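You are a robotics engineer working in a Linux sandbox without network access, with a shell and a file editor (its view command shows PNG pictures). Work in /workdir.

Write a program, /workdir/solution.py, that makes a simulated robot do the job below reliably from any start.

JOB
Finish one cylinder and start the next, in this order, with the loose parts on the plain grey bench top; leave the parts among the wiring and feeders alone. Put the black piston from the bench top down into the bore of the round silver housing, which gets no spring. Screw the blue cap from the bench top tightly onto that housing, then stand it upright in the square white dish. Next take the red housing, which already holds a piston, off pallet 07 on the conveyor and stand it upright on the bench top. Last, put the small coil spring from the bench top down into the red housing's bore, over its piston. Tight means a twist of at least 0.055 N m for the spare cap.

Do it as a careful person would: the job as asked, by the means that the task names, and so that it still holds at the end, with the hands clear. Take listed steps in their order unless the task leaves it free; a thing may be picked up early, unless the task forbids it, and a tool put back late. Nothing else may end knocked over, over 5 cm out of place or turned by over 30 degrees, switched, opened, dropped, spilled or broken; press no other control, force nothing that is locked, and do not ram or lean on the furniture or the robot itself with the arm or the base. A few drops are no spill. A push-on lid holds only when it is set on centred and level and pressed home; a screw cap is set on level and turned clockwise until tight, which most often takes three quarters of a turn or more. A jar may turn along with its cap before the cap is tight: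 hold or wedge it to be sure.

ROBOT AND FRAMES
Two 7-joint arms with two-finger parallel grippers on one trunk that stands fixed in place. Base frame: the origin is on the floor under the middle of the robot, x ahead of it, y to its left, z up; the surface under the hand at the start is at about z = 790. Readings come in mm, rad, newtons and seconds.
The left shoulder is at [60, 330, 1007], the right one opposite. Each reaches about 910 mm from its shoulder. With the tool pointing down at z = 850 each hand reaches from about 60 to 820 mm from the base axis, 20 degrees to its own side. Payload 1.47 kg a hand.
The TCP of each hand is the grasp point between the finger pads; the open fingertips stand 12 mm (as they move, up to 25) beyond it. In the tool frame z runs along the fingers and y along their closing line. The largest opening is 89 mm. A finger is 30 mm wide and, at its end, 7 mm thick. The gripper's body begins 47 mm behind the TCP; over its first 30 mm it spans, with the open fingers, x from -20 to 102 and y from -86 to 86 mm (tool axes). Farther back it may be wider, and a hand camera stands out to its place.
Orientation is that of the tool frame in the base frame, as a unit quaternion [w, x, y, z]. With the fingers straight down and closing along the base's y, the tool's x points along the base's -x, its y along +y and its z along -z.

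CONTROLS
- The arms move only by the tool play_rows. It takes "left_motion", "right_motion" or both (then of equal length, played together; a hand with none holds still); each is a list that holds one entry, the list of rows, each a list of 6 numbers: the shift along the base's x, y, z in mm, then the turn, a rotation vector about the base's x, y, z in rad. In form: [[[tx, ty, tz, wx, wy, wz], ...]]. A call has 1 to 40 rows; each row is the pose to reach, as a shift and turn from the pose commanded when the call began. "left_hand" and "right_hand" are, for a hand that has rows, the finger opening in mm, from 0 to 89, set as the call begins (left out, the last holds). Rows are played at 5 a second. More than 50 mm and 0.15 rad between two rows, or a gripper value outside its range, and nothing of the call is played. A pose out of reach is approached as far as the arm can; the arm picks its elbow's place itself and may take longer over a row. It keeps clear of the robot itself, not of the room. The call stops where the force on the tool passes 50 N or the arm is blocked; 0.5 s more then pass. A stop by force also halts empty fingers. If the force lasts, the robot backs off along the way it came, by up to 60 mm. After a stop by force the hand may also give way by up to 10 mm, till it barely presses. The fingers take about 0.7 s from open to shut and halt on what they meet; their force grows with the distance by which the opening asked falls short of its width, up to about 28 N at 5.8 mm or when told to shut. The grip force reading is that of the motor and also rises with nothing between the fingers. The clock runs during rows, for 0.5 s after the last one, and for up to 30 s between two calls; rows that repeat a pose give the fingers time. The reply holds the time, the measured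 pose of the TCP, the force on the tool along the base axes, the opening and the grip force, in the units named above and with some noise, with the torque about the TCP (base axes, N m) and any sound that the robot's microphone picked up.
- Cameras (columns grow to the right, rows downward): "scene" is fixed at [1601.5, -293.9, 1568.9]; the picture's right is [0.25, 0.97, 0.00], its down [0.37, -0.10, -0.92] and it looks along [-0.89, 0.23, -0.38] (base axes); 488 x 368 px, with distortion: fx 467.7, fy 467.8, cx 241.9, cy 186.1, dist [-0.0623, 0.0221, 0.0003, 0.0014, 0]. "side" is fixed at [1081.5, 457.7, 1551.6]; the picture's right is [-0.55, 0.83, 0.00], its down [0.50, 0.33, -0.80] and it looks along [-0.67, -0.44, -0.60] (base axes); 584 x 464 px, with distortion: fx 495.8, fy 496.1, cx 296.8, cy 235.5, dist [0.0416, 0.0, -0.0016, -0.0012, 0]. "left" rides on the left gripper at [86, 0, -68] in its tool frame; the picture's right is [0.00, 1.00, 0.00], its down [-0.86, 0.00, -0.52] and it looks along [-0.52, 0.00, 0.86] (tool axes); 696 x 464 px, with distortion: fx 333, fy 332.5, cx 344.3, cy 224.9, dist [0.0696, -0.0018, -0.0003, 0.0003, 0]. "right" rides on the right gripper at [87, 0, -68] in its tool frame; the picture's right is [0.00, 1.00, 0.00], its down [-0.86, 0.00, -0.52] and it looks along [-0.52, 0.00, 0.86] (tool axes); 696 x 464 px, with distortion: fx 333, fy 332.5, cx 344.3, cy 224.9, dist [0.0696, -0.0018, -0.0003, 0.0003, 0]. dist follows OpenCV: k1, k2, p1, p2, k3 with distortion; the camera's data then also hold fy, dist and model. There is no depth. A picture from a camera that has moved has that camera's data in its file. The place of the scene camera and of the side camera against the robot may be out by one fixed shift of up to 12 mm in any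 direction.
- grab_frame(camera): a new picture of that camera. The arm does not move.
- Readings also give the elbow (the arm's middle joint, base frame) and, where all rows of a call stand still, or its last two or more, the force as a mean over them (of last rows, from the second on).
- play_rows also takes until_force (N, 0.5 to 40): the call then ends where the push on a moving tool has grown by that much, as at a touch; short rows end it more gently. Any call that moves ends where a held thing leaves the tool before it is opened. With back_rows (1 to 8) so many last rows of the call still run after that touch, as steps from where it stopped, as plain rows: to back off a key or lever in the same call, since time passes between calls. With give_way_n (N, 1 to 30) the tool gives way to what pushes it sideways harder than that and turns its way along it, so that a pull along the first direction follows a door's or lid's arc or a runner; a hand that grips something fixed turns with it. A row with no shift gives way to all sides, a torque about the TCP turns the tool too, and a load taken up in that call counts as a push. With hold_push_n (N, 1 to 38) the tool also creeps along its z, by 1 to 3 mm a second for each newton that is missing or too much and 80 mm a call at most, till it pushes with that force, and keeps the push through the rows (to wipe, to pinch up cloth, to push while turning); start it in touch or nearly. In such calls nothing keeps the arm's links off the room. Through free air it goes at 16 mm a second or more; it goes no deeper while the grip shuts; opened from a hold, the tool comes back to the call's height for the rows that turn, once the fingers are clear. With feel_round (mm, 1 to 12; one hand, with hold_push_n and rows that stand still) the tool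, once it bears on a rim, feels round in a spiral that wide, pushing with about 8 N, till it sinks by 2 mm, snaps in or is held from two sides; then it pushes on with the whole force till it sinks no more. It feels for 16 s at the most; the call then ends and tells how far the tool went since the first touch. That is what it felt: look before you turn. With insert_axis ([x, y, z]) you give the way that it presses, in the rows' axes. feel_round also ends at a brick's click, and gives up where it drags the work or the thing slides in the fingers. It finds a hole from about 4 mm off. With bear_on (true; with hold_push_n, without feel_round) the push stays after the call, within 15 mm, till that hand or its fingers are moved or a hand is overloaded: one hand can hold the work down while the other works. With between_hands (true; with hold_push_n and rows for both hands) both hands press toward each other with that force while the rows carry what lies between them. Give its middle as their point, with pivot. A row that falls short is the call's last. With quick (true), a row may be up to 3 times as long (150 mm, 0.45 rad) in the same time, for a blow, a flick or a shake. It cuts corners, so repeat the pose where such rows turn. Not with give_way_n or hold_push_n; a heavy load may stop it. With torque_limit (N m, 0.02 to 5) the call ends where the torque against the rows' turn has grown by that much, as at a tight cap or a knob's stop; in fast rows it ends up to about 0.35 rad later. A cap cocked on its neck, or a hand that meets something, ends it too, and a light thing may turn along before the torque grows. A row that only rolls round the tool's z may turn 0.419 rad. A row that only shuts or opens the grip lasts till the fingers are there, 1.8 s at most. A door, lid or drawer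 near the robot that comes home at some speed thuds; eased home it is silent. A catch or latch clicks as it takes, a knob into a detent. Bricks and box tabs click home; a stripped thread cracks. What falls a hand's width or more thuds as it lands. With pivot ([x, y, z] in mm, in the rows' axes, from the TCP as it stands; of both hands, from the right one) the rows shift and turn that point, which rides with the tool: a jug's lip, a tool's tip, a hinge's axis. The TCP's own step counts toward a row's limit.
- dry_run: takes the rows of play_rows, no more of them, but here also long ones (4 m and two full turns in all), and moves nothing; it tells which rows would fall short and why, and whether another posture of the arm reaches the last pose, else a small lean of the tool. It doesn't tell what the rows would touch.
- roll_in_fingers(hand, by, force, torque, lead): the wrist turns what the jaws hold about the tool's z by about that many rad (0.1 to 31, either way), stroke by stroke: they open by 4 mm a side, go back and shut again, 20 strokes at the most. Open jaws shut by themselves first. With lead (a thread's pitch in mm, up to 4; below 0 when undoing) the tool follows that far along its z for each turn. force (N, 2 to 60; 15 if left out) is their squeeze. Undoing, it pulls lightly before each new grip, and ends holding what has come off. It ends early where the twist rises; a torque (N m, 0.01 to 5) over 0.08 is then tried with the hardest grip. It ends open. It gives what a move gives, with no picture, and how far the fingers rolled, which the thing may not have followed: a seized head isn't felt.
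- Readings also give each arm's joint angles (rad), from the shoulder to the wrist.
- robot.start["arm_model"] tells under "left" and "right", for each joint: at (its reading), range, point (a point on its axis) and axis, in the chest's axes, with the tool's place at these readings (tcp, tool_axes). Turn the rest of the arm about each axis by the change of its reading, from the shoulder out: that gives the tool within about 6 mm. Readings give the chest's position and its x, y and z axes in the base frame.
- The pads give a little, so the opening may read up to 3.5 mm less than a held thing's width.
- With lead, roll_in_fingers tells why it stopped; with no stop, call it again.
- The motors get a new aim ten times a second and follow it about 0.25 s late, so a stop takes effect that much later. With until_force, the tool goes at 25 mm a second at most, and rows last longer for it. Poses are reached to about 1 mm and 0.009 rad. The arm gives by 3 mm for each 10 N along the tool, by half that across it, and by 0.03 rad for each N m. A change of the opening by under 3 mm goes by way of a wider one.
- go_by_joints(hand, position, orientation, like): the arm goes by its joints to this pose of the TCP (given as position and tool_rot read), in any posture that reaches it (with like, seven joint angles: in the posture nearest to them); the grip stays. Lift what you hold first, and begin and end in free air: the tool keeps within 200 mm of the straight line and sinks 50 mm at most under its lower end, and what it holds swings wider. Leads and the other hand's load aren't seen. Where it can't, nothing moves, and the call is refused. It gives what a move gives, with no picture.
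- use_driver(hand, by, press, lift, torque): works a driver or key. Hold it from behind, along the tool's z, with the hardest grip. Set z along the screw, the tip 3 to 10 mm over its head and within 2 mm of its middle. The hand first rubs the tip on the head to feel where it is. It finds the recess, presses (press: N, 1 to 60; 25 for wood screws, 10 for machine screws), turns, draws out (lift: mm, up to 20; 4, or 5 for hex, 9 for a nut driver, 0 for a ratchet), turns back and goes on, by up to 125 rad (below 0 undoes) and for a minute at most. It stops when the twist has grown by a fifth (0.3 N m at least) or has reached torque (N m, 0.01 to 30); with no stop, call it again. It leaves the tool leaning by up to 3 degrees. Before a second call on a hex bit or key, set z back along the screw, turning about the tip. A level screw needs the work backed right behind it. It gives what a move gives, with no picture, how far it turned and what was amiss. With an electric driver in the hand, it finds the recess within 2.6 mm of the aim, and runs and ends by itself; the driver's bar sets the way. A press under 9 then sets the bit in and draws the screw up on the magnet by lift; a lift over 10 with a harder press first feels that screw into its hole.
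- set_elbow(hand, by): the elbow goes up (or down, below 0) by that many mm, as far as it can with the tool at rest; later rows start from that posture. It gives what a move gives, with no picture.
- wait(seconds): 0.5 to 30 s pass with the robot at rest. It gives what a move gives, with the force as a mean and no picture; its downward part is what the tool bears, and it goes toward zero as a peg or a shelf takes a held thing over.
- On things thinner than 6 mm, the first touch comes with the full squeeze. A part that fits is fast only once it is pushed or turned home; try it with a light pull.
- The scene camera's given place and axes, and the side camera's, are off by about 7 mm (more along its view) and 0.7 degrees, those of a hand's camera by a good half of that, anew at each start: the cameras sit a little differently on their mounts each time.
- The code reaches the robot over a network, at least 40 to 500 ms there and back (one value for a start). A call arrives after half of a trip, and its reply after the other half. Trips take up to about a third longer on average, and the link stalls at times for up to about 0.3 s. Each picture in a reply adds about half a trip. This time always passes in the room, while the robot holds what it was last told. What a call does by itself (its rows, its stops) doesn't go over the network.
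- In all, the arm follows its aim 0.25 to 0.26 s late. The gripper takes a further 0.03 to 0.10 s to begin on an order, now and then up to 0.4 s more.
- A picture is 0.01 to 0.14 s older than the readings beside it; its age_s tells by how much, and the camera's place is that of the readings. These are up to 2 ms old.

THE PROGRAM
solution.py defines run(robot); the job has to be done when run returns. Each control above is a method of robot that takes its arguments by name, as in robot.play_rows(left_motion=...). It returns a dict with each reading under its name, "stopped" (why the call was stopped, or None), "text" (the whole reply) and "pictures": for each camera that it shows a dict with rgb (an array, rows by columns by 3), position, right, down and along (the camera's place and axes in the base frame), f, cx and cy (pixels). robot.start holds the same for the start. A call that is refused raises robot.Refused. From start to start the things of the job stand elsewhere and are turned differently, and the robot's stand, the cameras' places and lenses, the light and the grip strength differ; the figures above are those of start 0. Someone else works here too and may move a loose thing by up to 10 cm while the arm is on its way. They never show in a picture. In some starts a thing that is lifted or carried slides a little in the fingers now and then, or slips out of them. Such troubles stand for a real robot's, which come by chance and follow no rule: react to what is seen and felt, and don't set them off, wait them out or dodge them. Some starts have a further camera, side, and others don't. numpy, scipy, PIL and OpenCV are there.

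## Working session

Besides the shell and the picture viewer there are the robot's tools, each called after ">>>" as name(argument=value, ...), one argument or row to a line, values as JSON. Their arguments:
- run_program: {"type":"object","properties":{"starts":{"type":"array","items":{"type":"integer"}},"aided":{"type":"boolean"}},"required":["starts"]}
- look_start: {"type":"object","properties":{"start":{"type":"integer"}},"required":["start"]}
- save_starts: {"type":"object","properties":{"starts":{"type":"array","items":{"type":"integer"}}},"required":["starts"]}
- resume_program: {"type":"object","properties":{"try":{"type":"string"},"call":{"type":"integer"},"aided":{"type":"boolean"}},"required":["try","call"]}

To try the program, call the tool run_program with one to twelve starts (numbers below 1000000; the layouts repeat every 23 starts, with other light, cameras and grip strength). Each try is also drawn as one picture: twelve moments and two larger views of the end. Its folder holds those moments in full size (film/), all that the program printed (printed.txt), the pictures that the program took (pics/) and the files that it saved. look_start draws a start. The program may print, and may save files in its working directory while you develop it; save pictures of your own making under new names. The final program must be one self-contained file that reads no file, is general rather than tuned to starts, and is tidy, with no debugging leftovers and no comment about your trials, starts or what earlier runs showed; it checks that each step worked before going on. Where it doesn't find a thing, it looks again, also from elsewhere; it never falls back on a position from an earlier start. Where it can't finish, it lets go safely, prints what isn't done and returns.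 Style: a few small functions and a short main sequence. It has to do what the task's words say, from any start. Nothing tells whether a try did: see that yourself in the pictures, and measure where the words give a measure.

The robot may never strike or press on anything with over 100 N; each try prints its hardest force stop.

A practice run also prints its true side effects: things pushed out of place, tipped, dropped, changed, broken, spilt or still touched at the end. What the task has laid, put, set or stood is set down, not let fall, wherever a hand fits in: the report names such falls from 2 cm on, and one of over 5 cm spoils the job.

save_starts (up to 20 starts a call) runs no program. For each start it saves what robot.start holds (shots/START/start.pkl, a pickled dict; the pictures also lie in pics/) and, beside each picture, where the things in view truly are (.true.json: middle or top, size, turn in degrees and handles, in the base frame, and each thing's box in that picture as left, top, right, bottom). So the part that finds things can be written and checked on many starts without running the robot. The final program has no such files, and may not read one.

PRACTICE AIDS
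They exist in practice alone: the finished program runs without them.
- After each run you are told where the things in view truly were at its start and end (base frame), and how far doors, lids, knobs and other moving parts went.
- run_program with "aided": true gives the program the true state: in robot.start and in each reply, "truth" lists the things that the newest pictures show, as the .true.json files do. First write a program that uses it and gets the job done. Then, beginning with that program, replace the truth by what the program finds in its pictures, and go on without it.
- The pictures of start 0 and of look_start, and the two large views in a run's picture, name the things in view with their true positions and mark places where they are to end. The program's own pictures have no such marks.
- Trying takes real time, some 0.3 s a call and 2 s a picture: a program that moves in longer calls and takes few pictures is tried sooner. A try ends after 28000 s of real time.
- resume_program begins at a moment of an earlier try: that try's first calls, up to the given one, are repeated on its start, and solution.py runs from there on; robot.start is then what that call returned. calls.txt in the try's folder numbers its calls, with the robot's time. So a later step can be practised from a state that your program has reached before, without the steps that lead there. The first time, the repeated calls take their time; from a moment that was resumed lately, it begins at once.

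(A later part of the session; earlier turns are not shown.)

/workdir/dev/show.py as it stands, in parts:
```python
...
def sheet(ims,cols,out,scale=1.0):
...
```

View /workdir/v/a.png

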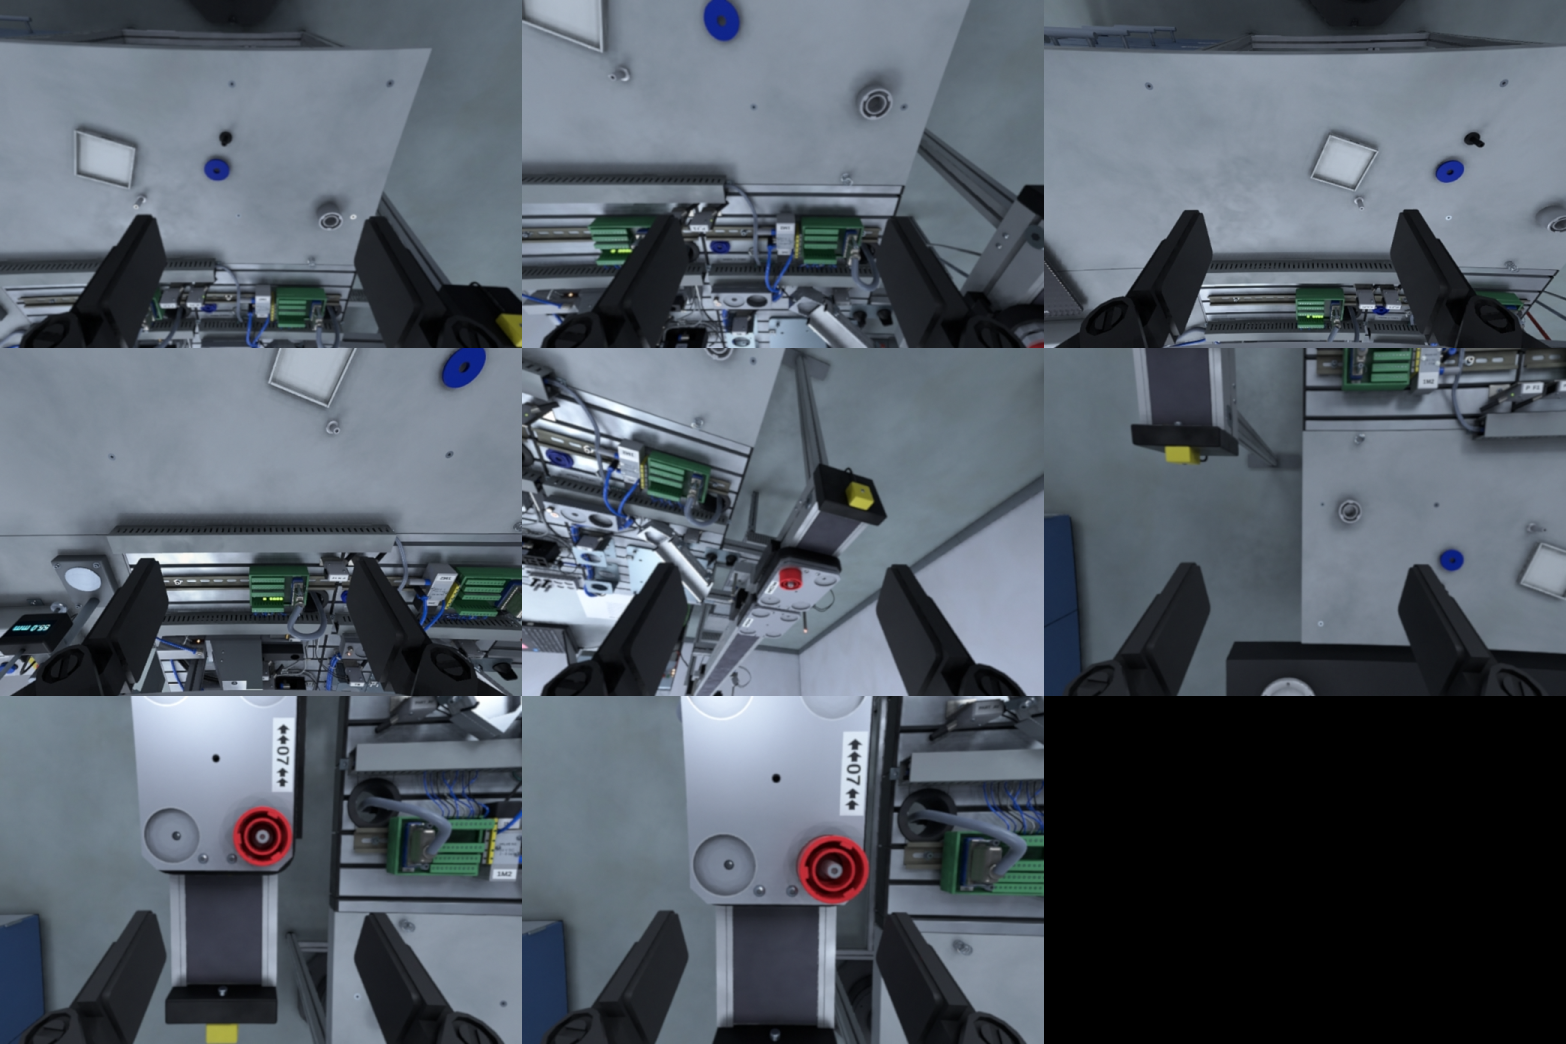

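>>> run_program(
  starts=[3,4,5,11,20,33,45],
  aided=true,
)

```text
start 3: the program ran to its end; ended at 121 s after 81 calls; force stops 0; side effects: none; picture: runs/017_start3/film.png
truly, at the start (base frame, mm): large piston middle [429.0, 152.0, 802.0], turned 16.0 degrees; housing silver top [611.0, -22.0, 793.0], turned 31.0 degrees; large-bore housing middle [611.0, -22.0, 802.0], turned -47.0 degrees; weighing dish top [465.0, -343.0, 793.0], turned -77.0 degrees; large-bore housing middle [792.0, 363.0, 973.0], turned -100.0 degrees; assembly bench top top [480.0, -400.0, 790.0], turned -90.0 degrees; coil spring middle [337.0, -57.0, 798.0], turned -123.0 degrees; housing red top [792.0, 363.0, 964.0], turned -90.0 degrees; small piston middle [510.0, -241.0, 802.0], turned -90.0 degrees; spare cap middle [450.0, -20.0, 794.0], turned -90.0 degrees; weighing dish middle [465.0, -343.0, 795.0], turned -77.0 degrees
truly, at the end (base frame, mm): large piston middle [429.0, 152.0, 802.0], turned 16.0 degrees; housing silver top [611.0, -22.0, 793.0], turned 31.0 degrees; large-bore housing middle [611.0, -22.0, 802.0], turned -47.0 degrees; weighing dish top [465.0, -343.0, 793.0], turned -77.0 degrees; large-bore housing middle [792.0, 363.0, 973.0], turned -100.0 degrees; assembly bench top top [480.0, -400.0, 790.0], turned -90.0 degrees; coil spring middle [337.0, -57.0, 798.0], turned -123.0 degrees; housing red top [792.0, 363.0, 964.0], turned -90.0 degrees; weighing dish middle [465.0, -343.0, 795.0], turned -77.0 degrees; small piston middle [510.0, -241.0, 802.0], turned -90.0 degrees
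truly, parts that move: near limit switch slides from 0 (shut) to 4 (open) mm: -0 at the start, -0 to -0 on the way, -0 at the end; spring slide slides from 0 (shut) to 80 (open) mm: 0 at the start, 0 to 0 on the way, 0 at the end
2.4 r [ 281.6 -399.4 1146.5] yaw -20.0 e [ 1.6  0.6 -3.5] F [0.0, 0.1, 0.1] T [0.0, 0.0, 0.0] g 88.9 0.1 q7 -2.409 
13.7 r [ 480.7 -197.3 1063. ] yaw -0.0 e [0.7 2.7 3. ] F [0.4, 0.4, -0.1] T [-0.01, 0.01, 0.01] g 88.9 0.0 q7 -2.726 
16.3 r [ 278.3 -398.6 1146.6] yaw -19.9 e [-1.7  1.4 -3.4] F [-0.2, 0.2, 0.1] T [0.04, -0.02, -0.04] g 88.9 0.0 q7 -2.454 
19.8 l [446.2 -20.5 950.1] yaw 10.0 e [-3.8 -0.5  0.1] F [0.0, 0.9, 0.5] T [-0.02, -0.02, 0.04] g 88.9 0.1 q7 -2.26 
33.0 l [452.4 -18.5 863.9] yaw -170.2 e [ 2.4  1.5 -1.1] F [0.7, -0.2, 0.6] T [0.01, 0.01, -0.03] g 88.9 0.2 q7 0.684 
57.8 l [ 481.3  303.7 1152.1] yaw 20.0 e [1.3 3.7 2.1] F [0.3, -0.2, 0.7] T [-0.03, 0.0, -0.02] g 88.9 0.1 q7 -2.367 
67.0 l [ 741.3  361.6 1051.1] yaw -180.0 e [-0.7 -1.4 -2.9] F [0.6, -0.1, 0.4] T [0.03, -0.01, -0.02] g 88.9 0.0 q7 -0.218 
68.4 l [ 760.6  390.8 1026.6] yaw -180.0 e [-1.4 -2.2 -2.4] F [-0.3, -0.8, 0.8] T [0.02, -0.01, 0.04] g 88.9 0.0 q7 -0.29 
83.5 r [495.  -31.3 867.2] yaw -10.1 e [ 0.68 -3.49  2.2 ] F [-0.3, 0.0, 0.0] T [-0.02, -0.02, 0.0] g 88.9 0.1 q7 -2.487 
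100.6 r [608.3 -20.6 929.4] yaw -30.0 e [-2.7  1.4 -0.6] F [1.1, 0.2, -0.4] T [0.01, 0.01, 0.02] g 88.9 0.0 q7 -2.208 
102.0 r [639.  -36.8 864.3] yaw -30.0 e [-2.31  2.7  -0.7 ] F [1.3, -0.2, -0.7] T [-0.03, 0.0, -0.01] g 88.9 0.0 q7 -2.274 
110.0 r [ 537.3 -257.8  865. ] yaw -30.1 e [-3.01  0.7   0.  ] F [-0.5, -0.3, 0.7] T [-0.01, 0.0, -0.02] g 88.9 0.1 q7 -2.576 
120.9 r [ 276.1 -399.6 1147.1] yaw -20.1 e [-3.9  0.4 -2.9] F [-0.7, 0.3, -0.3] T [-0.05, -0.02, 0.03] g 88.9 0.0 q7 -2.525

start 4: the program ran to its end; ended at 119 s after 81 calls; force stops 0; side effects: none; picture: runs/017_start4/film.png
truly, at the start (base frame, mm): large piston middle [238.0, 186.0, 802.0], turned 43.0 degrees; housing silver top [309.0, 120.0, 793.0], turned -72.0 degrees; large-bore housing middle [309.0, 120.0, 802.0], turned -150.0 degrees; weighing dish top [228.0, -92.0, 793.0], turned -31.0 degrees; large-bore housing middle [692.0, 413.0, 973.0], turned -100.0 degrees; assembly bench top top [380.0, -350.0, 790.0], turned -90.0 degrees; coil spring middle [396.0, 77.0, 798.0], turned -93.0 degrees; housing red top [692.0, 413.0, 964.0], turned -90.0 degrees; small piston middle [345.0, -70.0, 802.0], turned -90.0 degrees; spare cap middle [350.0, 30.0, 794.0], turned -90.0 degrees; weighing dish middle [228.0, -92.0, 795.0], turned -31.0 degrees
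truly, at the end (base frame, mm): large piston middle [238.0, 186.0, 802.0], turned 43.0 degrees; housing silver top [309.0, 120.0, 793.0], turned -72.0 degrees; large-bore housing middle [309.0, 120.0, 802.0], turned -150.0 degrees; weighing dish top [228.0, -92.0, 793.0], turned -31.0 degrees; large-bore housing middle [692.0, 413.0, 973.0], turned -100.0 degrees; assembly bench top top [380.0, -350.0, 790.0], turned -90.0 degrees; coil spring middle [396.0, 77.0, 798.0], turned -93.0 degrees; housing red top [692.0, 413.0, 964.0], turned -90.0 degrees; near limit switch middle [550.0, 448.0, 939.0], slid to -0.0 (shut 0.0, open 4.0); gauge plunger middle [660.0, -500.0, 952.0], slid to -0.0 (shut 0.0, open 55.0); small piston middle [692.0, 413.0, 976.0], turned -90.0 degrees
truly, parts that move: gauge plunger slides from 0 (shut) to 55 (open) mm: -0 at the start, -0 to -0 on the way, -0 at the end; near limit switch slides from 0 (shut) to 4 (open) mm: -0 at the start, -0 to -0 on the way, -0 at the end; conveyor clamp knob turns from 0 (shut) to 180 (open) degrees: 0 at the start, 0 to 0 on the way, 0 at the end; clamp link slides from -5 (shut) to 5 (open) mm: 0 at the start, 0 to 0 on the way, 0 at the end
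23.0 l [393.6  40.8 864.9] yaw 9.9 e [-0.72  2.99 -0.1 ] F [0.6, -0.5, 0.2] T [0.0, 0.02, 0.02] g 88.8 0.0 q7 -2.274 
69.9 l [ 637.3  411.9 1054.5] yaw 179.9 e [-4.7 -1.1  0.5] F [-0.2, -0.2, 1.0] T [0.02, 0.01, -0.01] g 88.8 0.0 q7 -0.239

start 5: the program ran to its end; ended at 136 s after 81 calls; force stops 0; side effects: none; picture: runs/017_start5/film.png
truly, at the start (base frame, mm): large piston middle [508.0, -149.0, 802.0], turned -99.0 degrees; housing silver top [365.0, 1.0, 793.0], turned -94.0 degrees; large-bore housing middle [365.0, 1.0, 802.0], turned -172.0 degrees; weighing dish top [581.0, -25.0, 793.0], turned 60.0 degrees; large-bore housing middle [792.0, 363.0, 973.0], turned -100.0 degrees; assembly bench top top [480.0, -400.0, 790.0], turned -90.0 degrees; coil spring middle [450.0, -169.0, 798.0], turned -111.0 degrees; housing red top [792.0, 363.0, 964.0], turned -90.0 degrees; spare cap middle [450.0, -20.0, 794.0], turned -90.0 degrees
truly, at the end (base frame, mm): large piston middle [489.0, -200.0, 802.0], turned -101.0 degrees; housing silver top [365.0, 1.0, 793.0], turned -94.0 degrees; large-bore housing middle [365.0, 1.0, 802.0], turned -172.0 degrees; weighing dish top [581.0, -25.0, 793.0], turned 60.0 degrees; large-bore housing middle [792.0, 363.0, 973.0], turned -100.0 degrees; assembly bench top top [480.0, -400.0, 790.0], turned -90.0 degrees; coil spring middle [450.0, -169.0, 798.0], turned -111.0 degrees; housing red top [792.0, 363.0, 964.0], turned -90.0 degrees; small piston middle [510.0, -251.0, 802.0], turned -90.0 degrees
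truly, parts that move: near limit switch slides from 0 (shut) to 4 (open) mm: -0 at the start, -0 to -0 on the way, -0 at the end; conveyor clamp knob turns from 0 (shut) to 180 (open) degrees: 0 at the start, 0 to 0 on the way, 0 at the end; clamp link slides from -5 (shut) to 5 (open) mm: 0 at the start, 0 to 0 on the way, 0 at the end; plate clamp knob turns from 0 (shut) to 180 (open) degrees: 0 at the start, 0 to 0 on the way, 0 at the end; spring slide slides from 0 (shut) to 80 (open) mm: 0 at the start, 0 to 0 on the way, 0 at the end; gauge plunger slides from 0 (shut) to 55 (open) mm: -0 at the start, -0 to -0 on the way, -0 at the end

start 11: the program ran to its end; ended at 117 s after 81 calls; force stops 0; side effects: none; picture: runs/017_start11/film.png
truly, at the start (base frame, mm): large piston middle [248.0, 246.0, 802.0], turned 140.0 degrees; housing silver top [572.0, -51.0, 793.0], turned 155.0 degrees; large-bore housing middle [572.0, -51.0, 802.0], turned 77.0 degrees; weighing dish top [480.0, 212.0, 793.0], turned -65.0 degrees; large-bore housing middle [742.0, 413.0, 973.0], turned -100.0 degrees; assembly bench top top [430.0, -350.0, 790.0], turned -90.0 degrees; coil spring middle [274.0, -20.0, 798.0], turned 60.0 degrees; housing red top [742.0, 413.0, 964.0], turned -90.0 degrees; small piston middle [408.0, -70.0, 802.0], turned -90.0 degrees; weighing dish middle [480.0, 212.0, 795.0], turned -65.0 degrees; spare cap middle [400.0, 30.0, 794.0], turned -90.0 degrees
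truly, at the end (base frame, mm): large piston middle [248.0, 246.0, 802.0], turned 140.0 degrees; housing silver top [572.0, -51.0, 793.0], turned 155.0 degrees; large-bore housing middle [572.0, -51.0, 802.0], turned 77.0 degrees; weighing dish top [480.0, 212.0, 793.0], turned -65.0 degrees; large-bore housing middle [742.0, 413.0, 973.0], turned -100.0 degrees; assembly bench top top [430.0, -350.0, 790.0], turned -90.0 degrees; coil spring middle [282.0, -76.0, 798.0], turned 59.0 degrees; housing red top [742.0, 413.0, 964.0], turned -90.0 degrees; near limit switch middle [600.0, 448.0, 939.0], slid to -0.0 (shut 0.0, open 4.0)
truly, parts that move: gauge plunger slides from 0 (shut) to 55 (open) mm: -0 at the start, -0 to -0 on the way, -0 at the end; near limit switch slides from 0 (shut) to 4 (open) mm: -0 at the start, -0 to -0 on the way, -0 at the end; conveyor clamp knob turns from 0 (shut) to 180 (open) degrees: 0 at the start, 0 to 0 on the way, 0 at the end; clamp link slides from -5 (shut) to 5 (open) mm: 0 at the start, 0 to 0 on the way, 0 at the end; plate clamp knob turns from 0 (shut) to 180 (open) degrees: 0 at the start, 0 to 0 on the way, 0 at the end; spring slide slides from 0 (shut) to 80 (open) mm: 0 at the start, 0 to 0 on the way, 0 at the end

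start 20: the program ran to its end; ended at 133 s after 87 calls; force stops 0; side effects: none; picture: runs/017_start20/film.png
truly, at the start (base frame, mm): large piston middle [227.0, 116.0, 802.0], turned 53.0 degrees; housing silver top [215.0, 47.0, 793.0], turned 3.0 degrees; large-bore housing middle [215.0, 47.0, 802.0], turned -75.0 degrees; weighing dish top [486.0, -207.0, 793.0], turned -152.0 degrees; large-bore housing middle [692.0, 363.0, 973.0], turned -100.0 degrees; assembly bench top top [380.0, -400.0, 790.0], turned -90.0 degrees; coil spring middle [395.0, 73.0, 798.0], turned 167.0 degrees; housing red top [692.0, 363.0, 964.0], turned -90.0 degrees; small piston middle [410.0, -178.0, 802.0], turned -90.0 degrees; spare cap middle [350.0, -20.0, 794.0], turned -90.0 degrees; near limit switch middle [550.0, 398.0, 939.0], slid to -0.0 (shut 0.0, open 4.0); weighing dish middle [486.0, -207.0, 795.0], turned -152.0 degrees
truly, at the end (base frame, mm): large piston middle [227.0, 116.0, 802.0], turned 53.0 degrees; housing silver top [215.0, 47.0, 793.0], turned 3.0 degrees; large-bore housing middle [215.0, 47.0, 802.0], turned -75.0 degrees; weighing dish top [486.0, -207.0, 793.0], turned -152.0 degrees; large-bore housing middle [692.0, 363.0, 973.0], turned -100.0 degrees; assembly bench top top [380.0, -400.0, 790.0], turned -90.0 degrees; coil spring middle [349.0, 41.0, 798.0], turned 180.0 degrees; housing red top [692.0, 363.0, 964.0], turned -90.0 degrees; near limit switch middle [550.0, 398.0, 939.0], slid to -0.0 (shut 0.0, open 4.0); small piston middle [410.0, -178.0, 802.0], turned -90.0 degrees; small piston middle [692.0, 363.0, 976.0], turned -90.0 degrees
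truly, parts that move: near limit switch slides from 0 (shut) to 4 (open) mm: -0 at the start, -0 to -0 on the way, -0 at the end; gauge plunger slides from 0 (shut) to 55 (open) mm: -0 at the start, -0 to -0 on the way, -0 at the end; conveyor clamp knob turns from 0 (shut) to 180 (open) degrees: 0 at the start, 0 to 0 on the way, 0 at the end; clamp link slides from -5 (shut) to 5 (open) mm: 0 at the start, 0 to 0 on the way, 0 at the end; plate clamp knob turns from 0 (shut) to 180 (open) degrees: 0 at the start, 0 to 0 on the way, 0 at the end; spring slide slides from 0 (shut) to 80 (open) mm: 0 at the start, 0 to 0 on the way, 0 at the end
73.6 r [351.  -23.8 949.9] yaw -10.0 e [ 1.  -3.8 -0.1] F [0.0, 0.3, -0.4] T [-0.03, 0.0, 0.02] g 88.9 0.1 q7 -2.124

start 33: the program ran to its end; ended at 120 s after 81 calls; force stops 0; side effects: none; picture: runs/017_start33/film.png
truly, at the start (base frame, mm): large piston middle [384.0, 154.0, 802.0], turned 65.0 degrees; housing silver top [448.0, 42.0, 793.0], turned -169.0 degrees; large-bore housing middle [448.0, 42.0, 802.0], turned 113.0 degrees; weighing dish top [566.0, 81.0, 793.0], turned 10.0 degrees; large-bore housing middle [742.0, 363.0, 973.0], turned -100.0 degrees; assembly bench top top [430.0, -400.0, 790.0], turned -90.0 degrees; coil spring middle [454.0, 188.0, 798.0], turned -41.0 degrees; housing red top [742.0, 363.0, 964.0], turned -90.0 degrees; near limit switch middle [600.0, 398.0, 939.0], slid to -0.0 (shut 0.0, open 4.0); spare cap middle [400.0, -20.0, 794.0], turned -90.0 degrees; small piston middle [460.0, -37.0, 802.0], turned -90.0 degrees
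truly, at the end (base frame, mm): large piston middle [384.0, 154.0, 802.0], turned 65.0 degrees; housing silver top [448.0, 42.0, 793.0], turned -169.0 degrees; large-bore housing middle [448.0, 42.0, 802.0], turned 113.0 degrees; weighing dish top [566.0, 81.0, 793.0], turned 10.0 degrees; large-bore housing middle [742.0, 363.0, 973.0], turned -100.0 degrees; assembly bench top top [430.0, -400.0, 790.0], turned -90.0 degrees; coil spring middle [454.0, 188.0, 798.0], turned -41.0 degrees; housing red top [742.0, 363.0, 964.0], turned -90.0 degrees; near limit switch middle [600.0, 398.0, 939.0], slid to -0.0 (shut 0.0, open 4.0)
truly, parts that move: near limit switch slides from 0 (shut) to 4 (open) mm: -0 at the start, -0 to -0 on the way, -0 at the end; gauge plunger slides from 0 (shut) to 55 (open) mm: -0 at the start, -0 to -0 on the way, -0 at the end; plate clamp knob turns from 0 (shut) to 180 (open) degrees: 0 at the start, 0 to 0 on the way, 0 at the end; conveyor clamp knob turns from 0 (shut) to 180 (open) degrees: 0 at the start, 0 to 0 on the way, 0 at the end; clamp link slides from -5 (shut) to 5 (open) mm: 0 at the start, 0 to 0 on the way, 0 at the end
2.8 r [ 281.8 -399.8 1146.8] yaw -20.1 e [ 1.8  0.2 -3.2] F [0.4, 1.0, -0.8] T [-0.02, -0.03, -0.01] g 88.9 0.1 q7 -2.634 
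20.4 l [401.5 -21.9 947.1] yaw 10.0 e [ 1.5 -1.9 -2.9] F [-0.3, -0.4, 0.5] T [0.0, -0.01, -0.03] g 88.6 0.0 q7 -2.269 
112.9 r [488.9 -51.5 863.4] yaw -30.0 e [-1.41  3.   -1.6 ] F [-0.1, -0.1, -0.1] T [-0.02, -0.02, -0.01] g 88.9 0.1 q7 -2.018

start 45: the program ran to its end; ended at 122 s after 81 calls; force stops 0; side effects: none; picture: runs/017_start45/film.png
truly, at the start (base frame, mm): large piston middle [437.0, 92.0, 802.0], turned -115.0 degrees; housing silver top [366.0, -18.0, 793.0], turned 3.0 degrees; large-bore housing middle [366.0, -18.0, 802.0], turned -75.0 degrees; weighing dish top [517.0, 66.0, 793.0], turned 15.0 degrees; large-bore housing middle [792.0, 363.0, 973.0], turned -100.0 degrees; assembly bench top top [480.0, -400.0, 790.0], turned -90.0 degrees; coil spring middle [529.0, 200.0, 798.0], turned -160.0 degrees; housing red top [792.0, 363.0, 964.0], turned -90.0 degrees; spare cap middle [450.0, -20.0, 794.0], turned -90.0 degrees; small piston middle [510.0, -66.0, 802.0], turned -90.0 degrees
truly, at the end (base frame, mm): large piston middle [437.0, 92.0, 802.0], turned -115.0 degrees; housing silver top [366.0, -18.0, 793.0], turned 3.0 degrees; large-bore housing middle [366.0, -18.0, 802.0], turned -75.0 degrees; weighing dish top [517.0, 66.0, 793.0], turned 15.0 degrees; large-bore housing middle [792.0, 363.0, 973.0], turned -100.0 degrees; assembly bench top top [480.0, -400.0, 790.0], turned -90.0 degrees; coil spring middle [529.0, 200.0, 798.0], turned -160.0 degrees; housing red top [792.0, 363.0, 964.0], turned -90.0 degrees; near limit switch middle [650.0, 398.0, 939.0], slid to -0.0 (shut 0.0, open 4.0)
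truly, parts that move: near limit switch slides from 0 (shut) to 4 (open) mm: -0 at the start, -0 to -0 on the way, -0 at the end; conveyor clamp knob turns from 0 (shut) to 180 (open) degrees: 0 at the start, 0 to 0 on the way, 0 at the end; spring slide slides from 0 (shut) to 80 (open) mm: 0 at the start, 0 to 0 on the way, 0 at the end
7.0 l [ 479.6   97.3 1057.3] yaw -0.0 e [-0.4 -2.7 -2.7] F [1.4, 0.3, 0.7] T [0.02, 0.0, 0.0] g 88.8 0.1 q7 -2.635 
14.2 r [ 483.2 -198.7 1060.5] yaw -0.0 e [3.2 1.3 0.5] F [0.0, -0.8, -1.0] T [-0.03, -0.02, 0.01] g 88.6 0.0 q7 -2.806 
21.8 l [406.9  33.1 926.8] yaw 10.2 e [-3.14 -0.78 -3.2 ] F [1.0, -0.6, -0.8] T [-0.03, 0.01, 0.03] g 88.8 0.2 q7 -2.258 
42.2 l [395.5  -3.  866.6] yaw 30.0 e [-0.81 -2.5   1.6 ] F [-1.4, 0.3, -0.1] T [0.02, 0.01, 0.01] g 88.8 0.1 q7 -1.897 
66.5 l [545.6  86.4 865.3] yaw 30.0 e [-1.71  2.9   0.3 ] F [0.2, 0.7, 0.2] T [0.01, 0.02, 0.0] g 88.8 0.1 q7 -2.32 
96.7 r [492.6 -29.7 867.4] yaw -10.0 e [-1.72 -1.89  2.4 ] F [-0.2, 0.5, -0.4] T [0.01, 0.01, 0.02] g 88.6 0.1 q7 -2.361 
107.1 r [452.9 -21.1 865.1] yaw 170.1 e [ 2.9 -1.1  0.1] F [0.0, 0.3, 0.0] T [0.02, 0.0, 0.0] g 88.6 0.1 q7 0.813
```

```bash
cd /workdir; ls; ls runs dev; cat dev/lib0.py; cat dev/show.py; nproc; free -g; python3 -c "import cv2, scipy, numpy; print(cv2.__version__, scipy.__version__, numpy.__version__)"
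```

```text
crop.py
dev
mont.py
pics
runs
shots
solution.py
start0
summ.py
v
dev:
__pycache__
lib0.py
show.py

runs:
003_start1
004_start1
005_start1
006_start1
007_start1
008_start1
009_start1
010_start1
011_start1
012_start1
013_start1
014_start1
015_start1
016_start1
016_start17
016_start8
017_start11
017_start20
017_start3
017_start33
017_start4
017_start45
017_start5
import numpy as np
from scipy.spatial.transform import Rotation as Rot
np.set_printoptions(precision=2,suppress=True,linewidth=200)
def quat(q): return Rot.from_quat([q[1],q[2],q[3],q[0]])
DOWN=quat([0,0,1,0])
def down(yaw=0,tilt=0):
    return Rot.from_euler('z',yaw,degrees=True)*Rot.from_euler('y',-tilt,degrees=True)*DOWN
class Arm:
    def __init__(s,robot,h):
        s.robot=robot;s.h=h;s.r=robot.start;s.sync()
    def sync(s):
        s.p=s.pos.copy();s.R=s.rot
    @property
    def pos(s): return np.array(s.r[s.h+'_position'])
    @property
    def rot(s): return quat(s.r[s.h+'_tool_rot'])
    @property
    def yaw(s):
        x=-s.rot.apply([1,0,0]);return np.degrees(np.arctan2(x[1],x[0]))
    def get(s,k): return s.r[s.h+'_'+k]
    def move(s,p=None,R=None,grip=None,step=40,turn=0.13,hold=0,v=True,spin=None,**k):
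        p=s.p if p is None else np.array(p,float);R=s.R if R is None else R
        d=p-s.p;w=(R*s.R.inv()).as_rotvec()
        if spin is not None: w=np.array([0,0,np.radians(spin)]);R=Rot.from_rotvec(w)*s.R
        n=int(min(40-hold,max(1,np.ceil(np.linalg.norm(d)/step),np.ceil(np.linalg.norm(w)/turn))))
        rows=[[float(x) for x in np.r_[d,w]*min(1,(i+1)/n)] for i in range(n+hold)]
        if grip is not None:k[s.h+'_hand']=grip
        s.r=s.robot.play_rows(**{s.h+'_motion':[rows]},**k)
        s.p,s.R=p,R
        if v: s.show()
        if s.r['stopped']: s.sync()
        return s.r
    def show(s):
        print(s.r['t'],s.h[0],s.pos,'yaw %.1f'%s.yaw,'e',s.pos-s.p,'F',s.get('contact_force'),'T',s.get('wrist_torque'),'g',s.get('grip_width'),s.get('finger_force'),'q7',s.get('joint angles')[6],s.r['text'].split('chest axes')[1].partition('\n')[2][:200])
    def wait(s,t):
        s.r=s.robot.wait(seconds=t);s.show();return s.r
def truth(r):
    T={}
    for t in r['truth']:
        T.setdefault(t['name'],np.array(t.get('centre') or t.get('top')))
    return T
def tip(w): return float(np.interp(w,[0,13,25,38,45,60,89],[24.8,25.3,25.1,24.2,23.5,21.3,12.2]))
def tr(robot,cam='left',names=('spare cap','large-bore housing','large piston')):
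    g=robot.grab_frame(camera=cam);o={};s='    '
    for t in g['truth']:
        if t['name'] in names and t['centre'][0]<680:
            s+=f"{t['name'][-7:]} {t['centre'][:2]} yaw {t['yaw']} tilt {t['tilt']} {t['foot_top_z']} | ";o[t['name']]=np.array(t['centre'])
    print(s)
    return o
def rel(r):
    o={t['name']:t for t in r['truth'] if 'centre' in t and t['centre'][0]<680}
    c,h=o.get('spare cap'),o.get('large-bore housing')
    if not(c and h):return 'n/a'
    return f"rel {(c['yaw']-h['yaw']+180)%360-180:.0f} hy {h['yaw']} dz {c['foot_top_z'][0]-h['foot_top_z'][0]},{c['centre'][2]-h['centre'][2]} tilt {c['tilt']}"
def extra(r): return r['text'].split('chest axes')[1].partition('\n')[2][:150]+' '.join(l for l in r['text'].split('\n') if 'sound' in l or 'heard' in l)
import pickle,sys,cv2,numpy as np
def sheet(ims,cols,out,scale=1.0):
    ims=[cv2.resize(i,None,fx=scale,fy=scale,interpolation=cv2.INTER_CUBIC if scale>1 else cv2.INTER_AREA) if scale!=1 else i for i in ims]
    ims=[np.dstack([i]*3) if i.ndim==2 else i for i in ims]
    h=max(i.shape[0] for i in ims);w=max(i.shape[1] for i in ims)
    rows=(len(ims)+cols-1)//cols
    M=np.zeros((rows*h,cols*w,3),np.uint8)
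    for k,i in enumerate(ims): M[k//cols*h:k//cols*h+i.shape[0],k%cols*w:k%cols*w+i.shape[1]]=np.clip(i,0,255)
    cv2.imwrite(out,M[...,::-1])
2
               total        used        free      shared  buff/cache   available
Mem:               3           0           3           0           0           3
Swap:              0           0           0
4.12.0 1.16.1 2.3.5
```

```bash
cd /workdir; cat solution.py; cat summ.py; python3 summ.py | head -80
```

```text
import sys,pickle,json; sys.path.insert(0,'/workdir/dev')
from lib0 import *
def run(robot):
    L=Arm(robot,'left');R=Arm(robot,'right')
    log=[];T={}
    def upd(r):
        for t in r['truth']:
            p=np.array(t.get('centre') or t.get('top'))
            if p[2]<900 or t['name']=='housing red': T[t['name']]=p
    upd(robot.start)
    def snap(A,tag):
        g=robot.grab_frame(camera=A.h);upd(g)
        log.append(dict(tag=tag,hand=A.h,pic=g['pictures'][A.h],truth=g['truth'],pos=A.pos,rot=A.get('tool_rot'),grip=A.get('grip_width')))
    def go(A,p,yaw,tilt=0,**k):
        if abs(yaw-A.y)>150: A.move(None,down((yaw+A.y)/2),v=False)
        A.move(p,down(yaw,tilt),v=False,hold=1,**k);A.y=yaw
        if np.linalg.norm(A.pos-p)>3 or A.r['stopped']: A.show()
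    L.y=R.y=0
    def look(A,p,yaw,ahead,z,tag,side=0):
        u=np.array([np.cos(np.radians(yaw)),np.sin(np.radians(yaw))]);w=np.array([-u[1],u[0]])
        go(A,np.r_[p[:2]+ahead*u+side*w,z],yaw);snap(A,tag)
    park={'left':[280,400,1150],'right':[280,-400,1150]}
    go(R,np.array(park['right']),-20)
    for p in [(280,100,1060),(480,100,1060)]: go(L,np.array(p),0);snap(L,'survey')
    go(L,np.array(park['left']),20)
    for p in [(280,-200,1060),(480,-200,1060)]: go(R,np.array(p),0);snap(R,'survey')
    go(R,np.array(park['right']),-20)
    for A,s in [(L,1),(R,-1)]:
        c=T['spare cap']
        go(A,np.r_[c[:2],950],s*10)
        for yaw,ahead,z,side in [(10,-30,930,60),(10,45,865,0),(100,0,865,-40),(100,30,930,-70),(190,45,865,30),(190,0,865,0)]:
            look(A,c,s*yaw,ahead,z,'cal',side)
        go(A,np.r_[c[:2],900],s*45)
        for n in ['housing silver','large piston','coil spring','small piston','weighing dish']:
            if n not in T: continue
            p=T[n];d=[np.linalg.norm(p[:2]-[60,330*k]) for k in (s,-s)]
            cost=[abs(x-470) for x in d]
            if cost[0]>cost[1] or (cost[0]==cost[1] and s<0): continue
            look(A,T[n],s*30,0,930,n+' far')
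            look(A,T[n],s*30,35,865,n)
            if n!='weighing dish': look(A,T[n],s*110,20,865,n)
        if s>0:
            go(A,np.array([400,200,1100]),20)
            go(A,np.array([480,300,1150]),20,15);snap(A,'red far')
            p=T['housing red']
            go(A,np.array([480,300,1150]),180,-25);snap(A,'red far')
            go(A,p+[-50,0,90],180,-25);snap(A,'red')
            go(A,p+[-30,30,65],180,-25);snap(A,'red')
            go(A,np.array([480,300,1150]),180,0)
        go(A,np.array(park[A.h]),s*20)
    pickle.dump(log,open('log.pkl','wb'))
import json,glob,pickle,sys
for s in range(23):
    try: d=pickle.load(open(f'shots/{s}/start.pkl','rb'))
    except: continue
    th={}
    for f in glob.glob(f'shots/{s}/pics/*.true.json'):
        for t in json.load(open(f))['things']:
            p=t.get('centre') or t.get('top')
            th[(t['name'],tuple(p))]=t
    print('==',s,d['left_position'],d['right_position'],d['left_tool_rot'],d['chest position'],list(d['pictures']))
    for (n,p),t in sorted(th.items()):
        print('   ',n,p,t.get('size'),t.get('yaw'),t.get('tilt'))
== 0 [329.5, 211.6, 1196.6] [312.5, -70.6, 1270.3] [0.0, 0.0, 1.0, 0.0] [0.1, -0.1, 1007.1] ['scene', 'right', 'left', 'side']
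    assembly bench top (380.0, -400.0, 790.0) [1280.0, 380.0] -90.0 None
    coil spring (384.0, 103.0, 798.0) [14.0, 14.0, 17.0] 62.0 0
    housing red (692.0, 363.0, 964.0) [21.0, 21.0] -90.0 None
    housing silver (302.0, 235.0, 793.0) [21.0, 21.0] 154.0 None
    large piston (317.0, 163.0, 802.0) [20.0, 19.0, 24.0] 114.0 0
    large-bore housing (302.0, 235.0, 802.0) [40.0, 40.0, 25.0] 76.0 0
    large-bore housing (692.0, 363.0, 973.0) [40.0, 40.0, 25.0] -100.0 0
    near limit switch (550.0, 398.0, 939.0) None None None
    weighing dish (261.0, -31.0, 793.0) [72.0, 72.0] 107.0 None
== 1 [302.4, 249.2, 1222.7] [317.1, -44.9, 1154.0] [0.0, 0.0, 1.0, 0.0] [-0.0, -0.1, 1007.1] ['scene', 'right', 'left', 'side']
    assembly bench top (480.0, -350.0, 790.0) [1280.0, 380.0] -90.0 None
    coil spring (556.0, 269.0, 798.0) [14.0, 14.0, 17.0] -44.0 0
    housing red (792.0, 413.0, 964.0) [21.0, 21.0] -90.0 None
    housing silver (585.0, 139.0, 793.0) [21.0, 21.0] -46.0 None
    large piston (462.0, 229.0, 802.0) [20.0, 19.0, 24.0] 8.0 0
    large-bore housing (585.0, 139.0, 802.0) [40.0, 40.0, 25.0] -124.0 0
    large-bore housing (792.0, 413.0, 973.0) [40.0, 40.0, 25.0] -100.0 0
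    small piston (465.0, -70.0, 802.0) [16.0, 16.0, 24.0] -90.0 0
    spare cap (450.0, 30.0, 794.0) [40.0, 40.0, 8.0] -90.0 0
    weighing dish (606.0, -42.0, 793.0) [72.0, 72.0] -167.0 None
== 2 [360.8, 151.9, 1198.3] [371.4, -124.2, 1190.0] [0.0, 0.0, 1.0, 0.0] [0.0, -0.1, 1006.8] ['scene', 'right', 'left', 'side']
    assembly bench top (430.0, -400.0, 790.0) [1280.0, 380.0] -90.0 None
    coil spring (447.0, -34.0, 798.0) [14.0, 14.0, 17.0] -142.0 0
    housing red (742.0, 363.0, 964.0) [21.0, 21.0] -90.0 None
    housing silver (517.0, 85.0, 793.0) [21.0, 21.0] -172.0 None
    large piston (306.0, 52.0, 802.0) [20.0, 19.0, 24.0] -51.0 0
    large-bore housing (517.0, 85.0, 802.0) [40.0, 40.0, 25.0] 110.0 0
    large-bore housing (742.0, 363.0, 973.0) [40.0, 40.0, 25.0] -100.0 0
    near limit switch (600.0, 398.0, 939.0) None None None
    small piston (460.0, -197.0, 802.0) [16.0, 16.0, 24.0] -90.0 0
    spare cap (400.0, -20.0, 794.0) [40.0, 40.0, 8.0] -90.0 0
    weighing dish (365.0, -178.0, 793.0) [72.0, 72.0] 30.0 None
    weighing dish (365.0, -178.0, 795.0) [80.0, 80.0, 10.0] 30.0 0
== 3 [365.4, 140.5, 1180.0] [350.9, -173.7, 1178.1] [0.0, 0.0, 1.0, 0.0] [0.0, 0.1, 1006.9] ['scene', 'right', 'left', 'side']
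    assembly bench top (480.0, -400.0, 790.0) [1280.0, 380.0] -90.0 None
    coil spring (337.0, -57.0, 798.0) [14.0, 14.0, 17.0] -123.0 0
    housing red (792.0, 363.0, 964.0) [21.0, 21.0] -90.0 None
    housing silver (611.0, -22.0, 793.0) [21.0, 21.0] 31.0 None
    large piston (429.0, 152.0, 802.0) [20.0, 19.0, 24.0] 16.0 0
    large-bore housing (611.0, -22.0, 802.0) [40.0, 40.0, 25.0] -47.0 0
    large-bore housing (792.0, 363.0, 973.0) [40.0, 40.0, 25.0] -100.0 0
    small piston (510.0, -241.0, 802.0) [16.0, 16.0, 24.0] -90.0 0
    spare cap (450.0, -20.0, 794.0) [40.0, 40.0, 8.0] -90.0 0
    weighing dish (465.0, -343.0, 793.0) [72.0, 72.0] -77.0 None
    weighing dish (465.0, -343.0, 795.0) [80.0, 80.0, 10.0] -77.0 0
== 4 [327.5, 214.6, 1278.1] [386.4, -63.6, 1196.7] [0.0, 0.0, 1.0, 0.0] [-0.0, 0.0, 1006.9] ['scene', 'right', 'left', 'side']
    assembly bench top (380.0, -350.0, 790.0) [1280.0, 380.0] -90.0 None
    coil spring (396.0, 77.0, 798.0) [14.0, 14.0, 17.0] -93.0 0
    housing red (692.0, 413.0, 964.0) [21.0, 21.0] -90.0 None
    housing silver (309.0, 120.0, 793.0) [21.0, 21.0] -72.0 None
    large piston (238.0, 186.0, 802.0) [20.0, 19.0, 24.0] 43.0 0
    large-bore housing (309.0, 120.0, 802.0) [40.0, 40.0, 25.0] -150.0 0
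    large-bore housing (692.0, 413.0, 973.0) [40.0, 40.0, 25.0] -100.0 0
    small piston (345.0, -70.0, 802.0) [16.0, 16.0, 24.0] -90.0 0
    spare cap (350.0, 30.0, 794.0) [40.0, 40.0, 8.0] -90.0 0
    weighing dish (228.0, -92.0, 793.0) [72.0, 72.0] -31.0 None
    weighing dish (228.0, -92.0, 795.0) [80.0, 80.0, 10.0] -31.0 0
== 5 [303.6, 103.0, 1264.1] [368.9, -131.2, 1211.0] [0.0, 0.0, 1.0, 0.0] [-0.2, 0.1, 1007.0] ['scene', 'right', 'left', 'side']
    assembly bench top (480.0, -400.0, 790.0) [1280.0, 380.0] -90.0 None
    coil spring (450.0, -169.0, 798.0) [14.0, 14.0, 17.0] -111.0 0
    housing red (792.0, 363.0, 964.0) [21.0, 21.0] -90.0 None
    housing silver (365.0, 1.0, 793.0) [21.0, 21.0] -94.0 None
    large piston (508.0, -149.0, 802.0) [20.0, 19.0, 24.0] -99.0 0
    large-bore housing (365.0, 1.0, 802.0) [40.0, 40.0, 25.0] -172.0 0
    large-bore housing (792.0, 363.0, 973.0) [40.0, 40.0, 25.0] -100.0 0
    spare cap (450.0, -20.0, 794.0) [40.0, 40.0, 8.0] -90.0 0
    weighing dish (581.0, -25.0, 793.0) [72.0, 72.0] 60.0 None
== 6 [351.3, 172.7, 1188.6] [375.3, -111.9, 1230.1] [0.0, 0.0, 1.0, 0.0] [0.0, -0.0, 1007.0] ['scene', 'right', 'left', 'side']
    assembly bench top (430.0, -400.0, 790.0) [1280.0, 380.0] -90.0 None
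    coil spring (572.0, 117.0, 798.0) [14.0, 14.0, 17.0] -125.0 0
    housing red (742.0, 363.0, 964.0) [21.0, 21.0] -90.0 None
    housing silver (478.0, 199.0, 793.0) [21.0, 21.0] 11.0 None
    large piston (397.0, -269.0, 802.0) [20.0, 19.0, 24.0] 46.0 0
    large-bore housing (478.0, 199.0, 802.0) [40.0, 40.0, 25.0] -68.0 0
    large-bore housing (742.0, 363.0, 973.0) [40.0, 40.0, 25.0] -100.0 0
    near limit switch (600.0, 398.0, 939.0) None None None
    spare cap (400.0, -20.0, 794.0) [40.0, 40.0, 8.0] -90.0 0
    weighing dish (448.0, -142.0, 793.0) [72.0, 72.0] -84.0 None
    weighing dish (448.0, -142.0, 795.0) [80.0, 80.0, 10.0] -84.0 0Traceback (most recent call last):
  File "/workdir/summ.py", line 12, in <module>
    print('   ',n,p,t.get('size'),t.get('yaw'),t.get('tilt'))
    ~~~~~^^^^^^^^^^^^^^^^^^^^^^^^^^^^^^^^^^^^^^^^^^^^^^^^^^^^
BrokenPipeError: [Errno 32] Broken pipe
```

```bash
cd /workdir; cat > dev/data.py <<'E'
import pickle,glob,numpy as np
def logs():
    out={}
    for f in sorted(glob.glob('/workdir/runs/01[67]_start*/log.pkl')):
        out[int(f.split('start')[1].split('/')[0])]=pickle.load(open(f,'rb'))
    return out
def tru(e):
    T={}
    for t in e['truth']:
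        p=np.array(t.get('centre') or t.get('top'),float)
        n=t['name']
        if n=='large-bore housing': n='red' if p[2]>900 else 'housing'
        if n in T and n!='weighing dish': continue
        T[n]=p
    return T
E
python3 - <<'E'
import sys;sys.path.insert(0,'dev')
from data import *;from show import sheet
L=logs()
print({k:len(v) for k,v in L.items()})
e=L[3][0];print({k:(v if k!='rgb' else v.shape) for k,v in e['pic'].items()})
print([x['tag'] for x in L[3]])
sheet([L[k][i]['pic']['rgb'] for k in (3,4,20) for i in (1,3)],2,'v/a.png',1.0)
E
```

```text
{1: 34, 17: 34, 8: 34, 11: 34, 20: 37, 3: 34, 33: 34, 4: 34, 45: 34, 5: 34}
{'position': array([ 193.8,   99.9, 1127.7]), 'right': array([ 9.e-04,  1.e+00, -3.e-04]), 'down': array([ 8.565e-01, -6.000e-04,  5.162e-01]), 'along': array([ 5.162e-01, -7.000e-04, -8.565e-01]), 'f': 333.0, 'cx': 344.3, 'cy': 224.9, 'fy': 332.5, 'dist': array([ 0.0696, -0.0018, -0.0003,  0.0003,  0.    ]), 'model': 'radial', 'age_s': 0.027, 'rgb': (464, 696, 3)}
['survey', 'survey', 'survey', 'survey', 'cal', 'cal', 'cal', 'cal', 'cal', 'cal', 'large piston far', 'large piston', 'large piston', 'coil spring far', 'coil spring', 'coil spring', 'red far', 'red far', 'red', 'red', 'cal', 'cal', 'cal', 'cal', 'cal', 'cal', 'housing silver far', 'housing silver', 'housing silver', 'small piston far', 'small piston', 'small piston', 'weighing dish far', 'weighing dish']
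```

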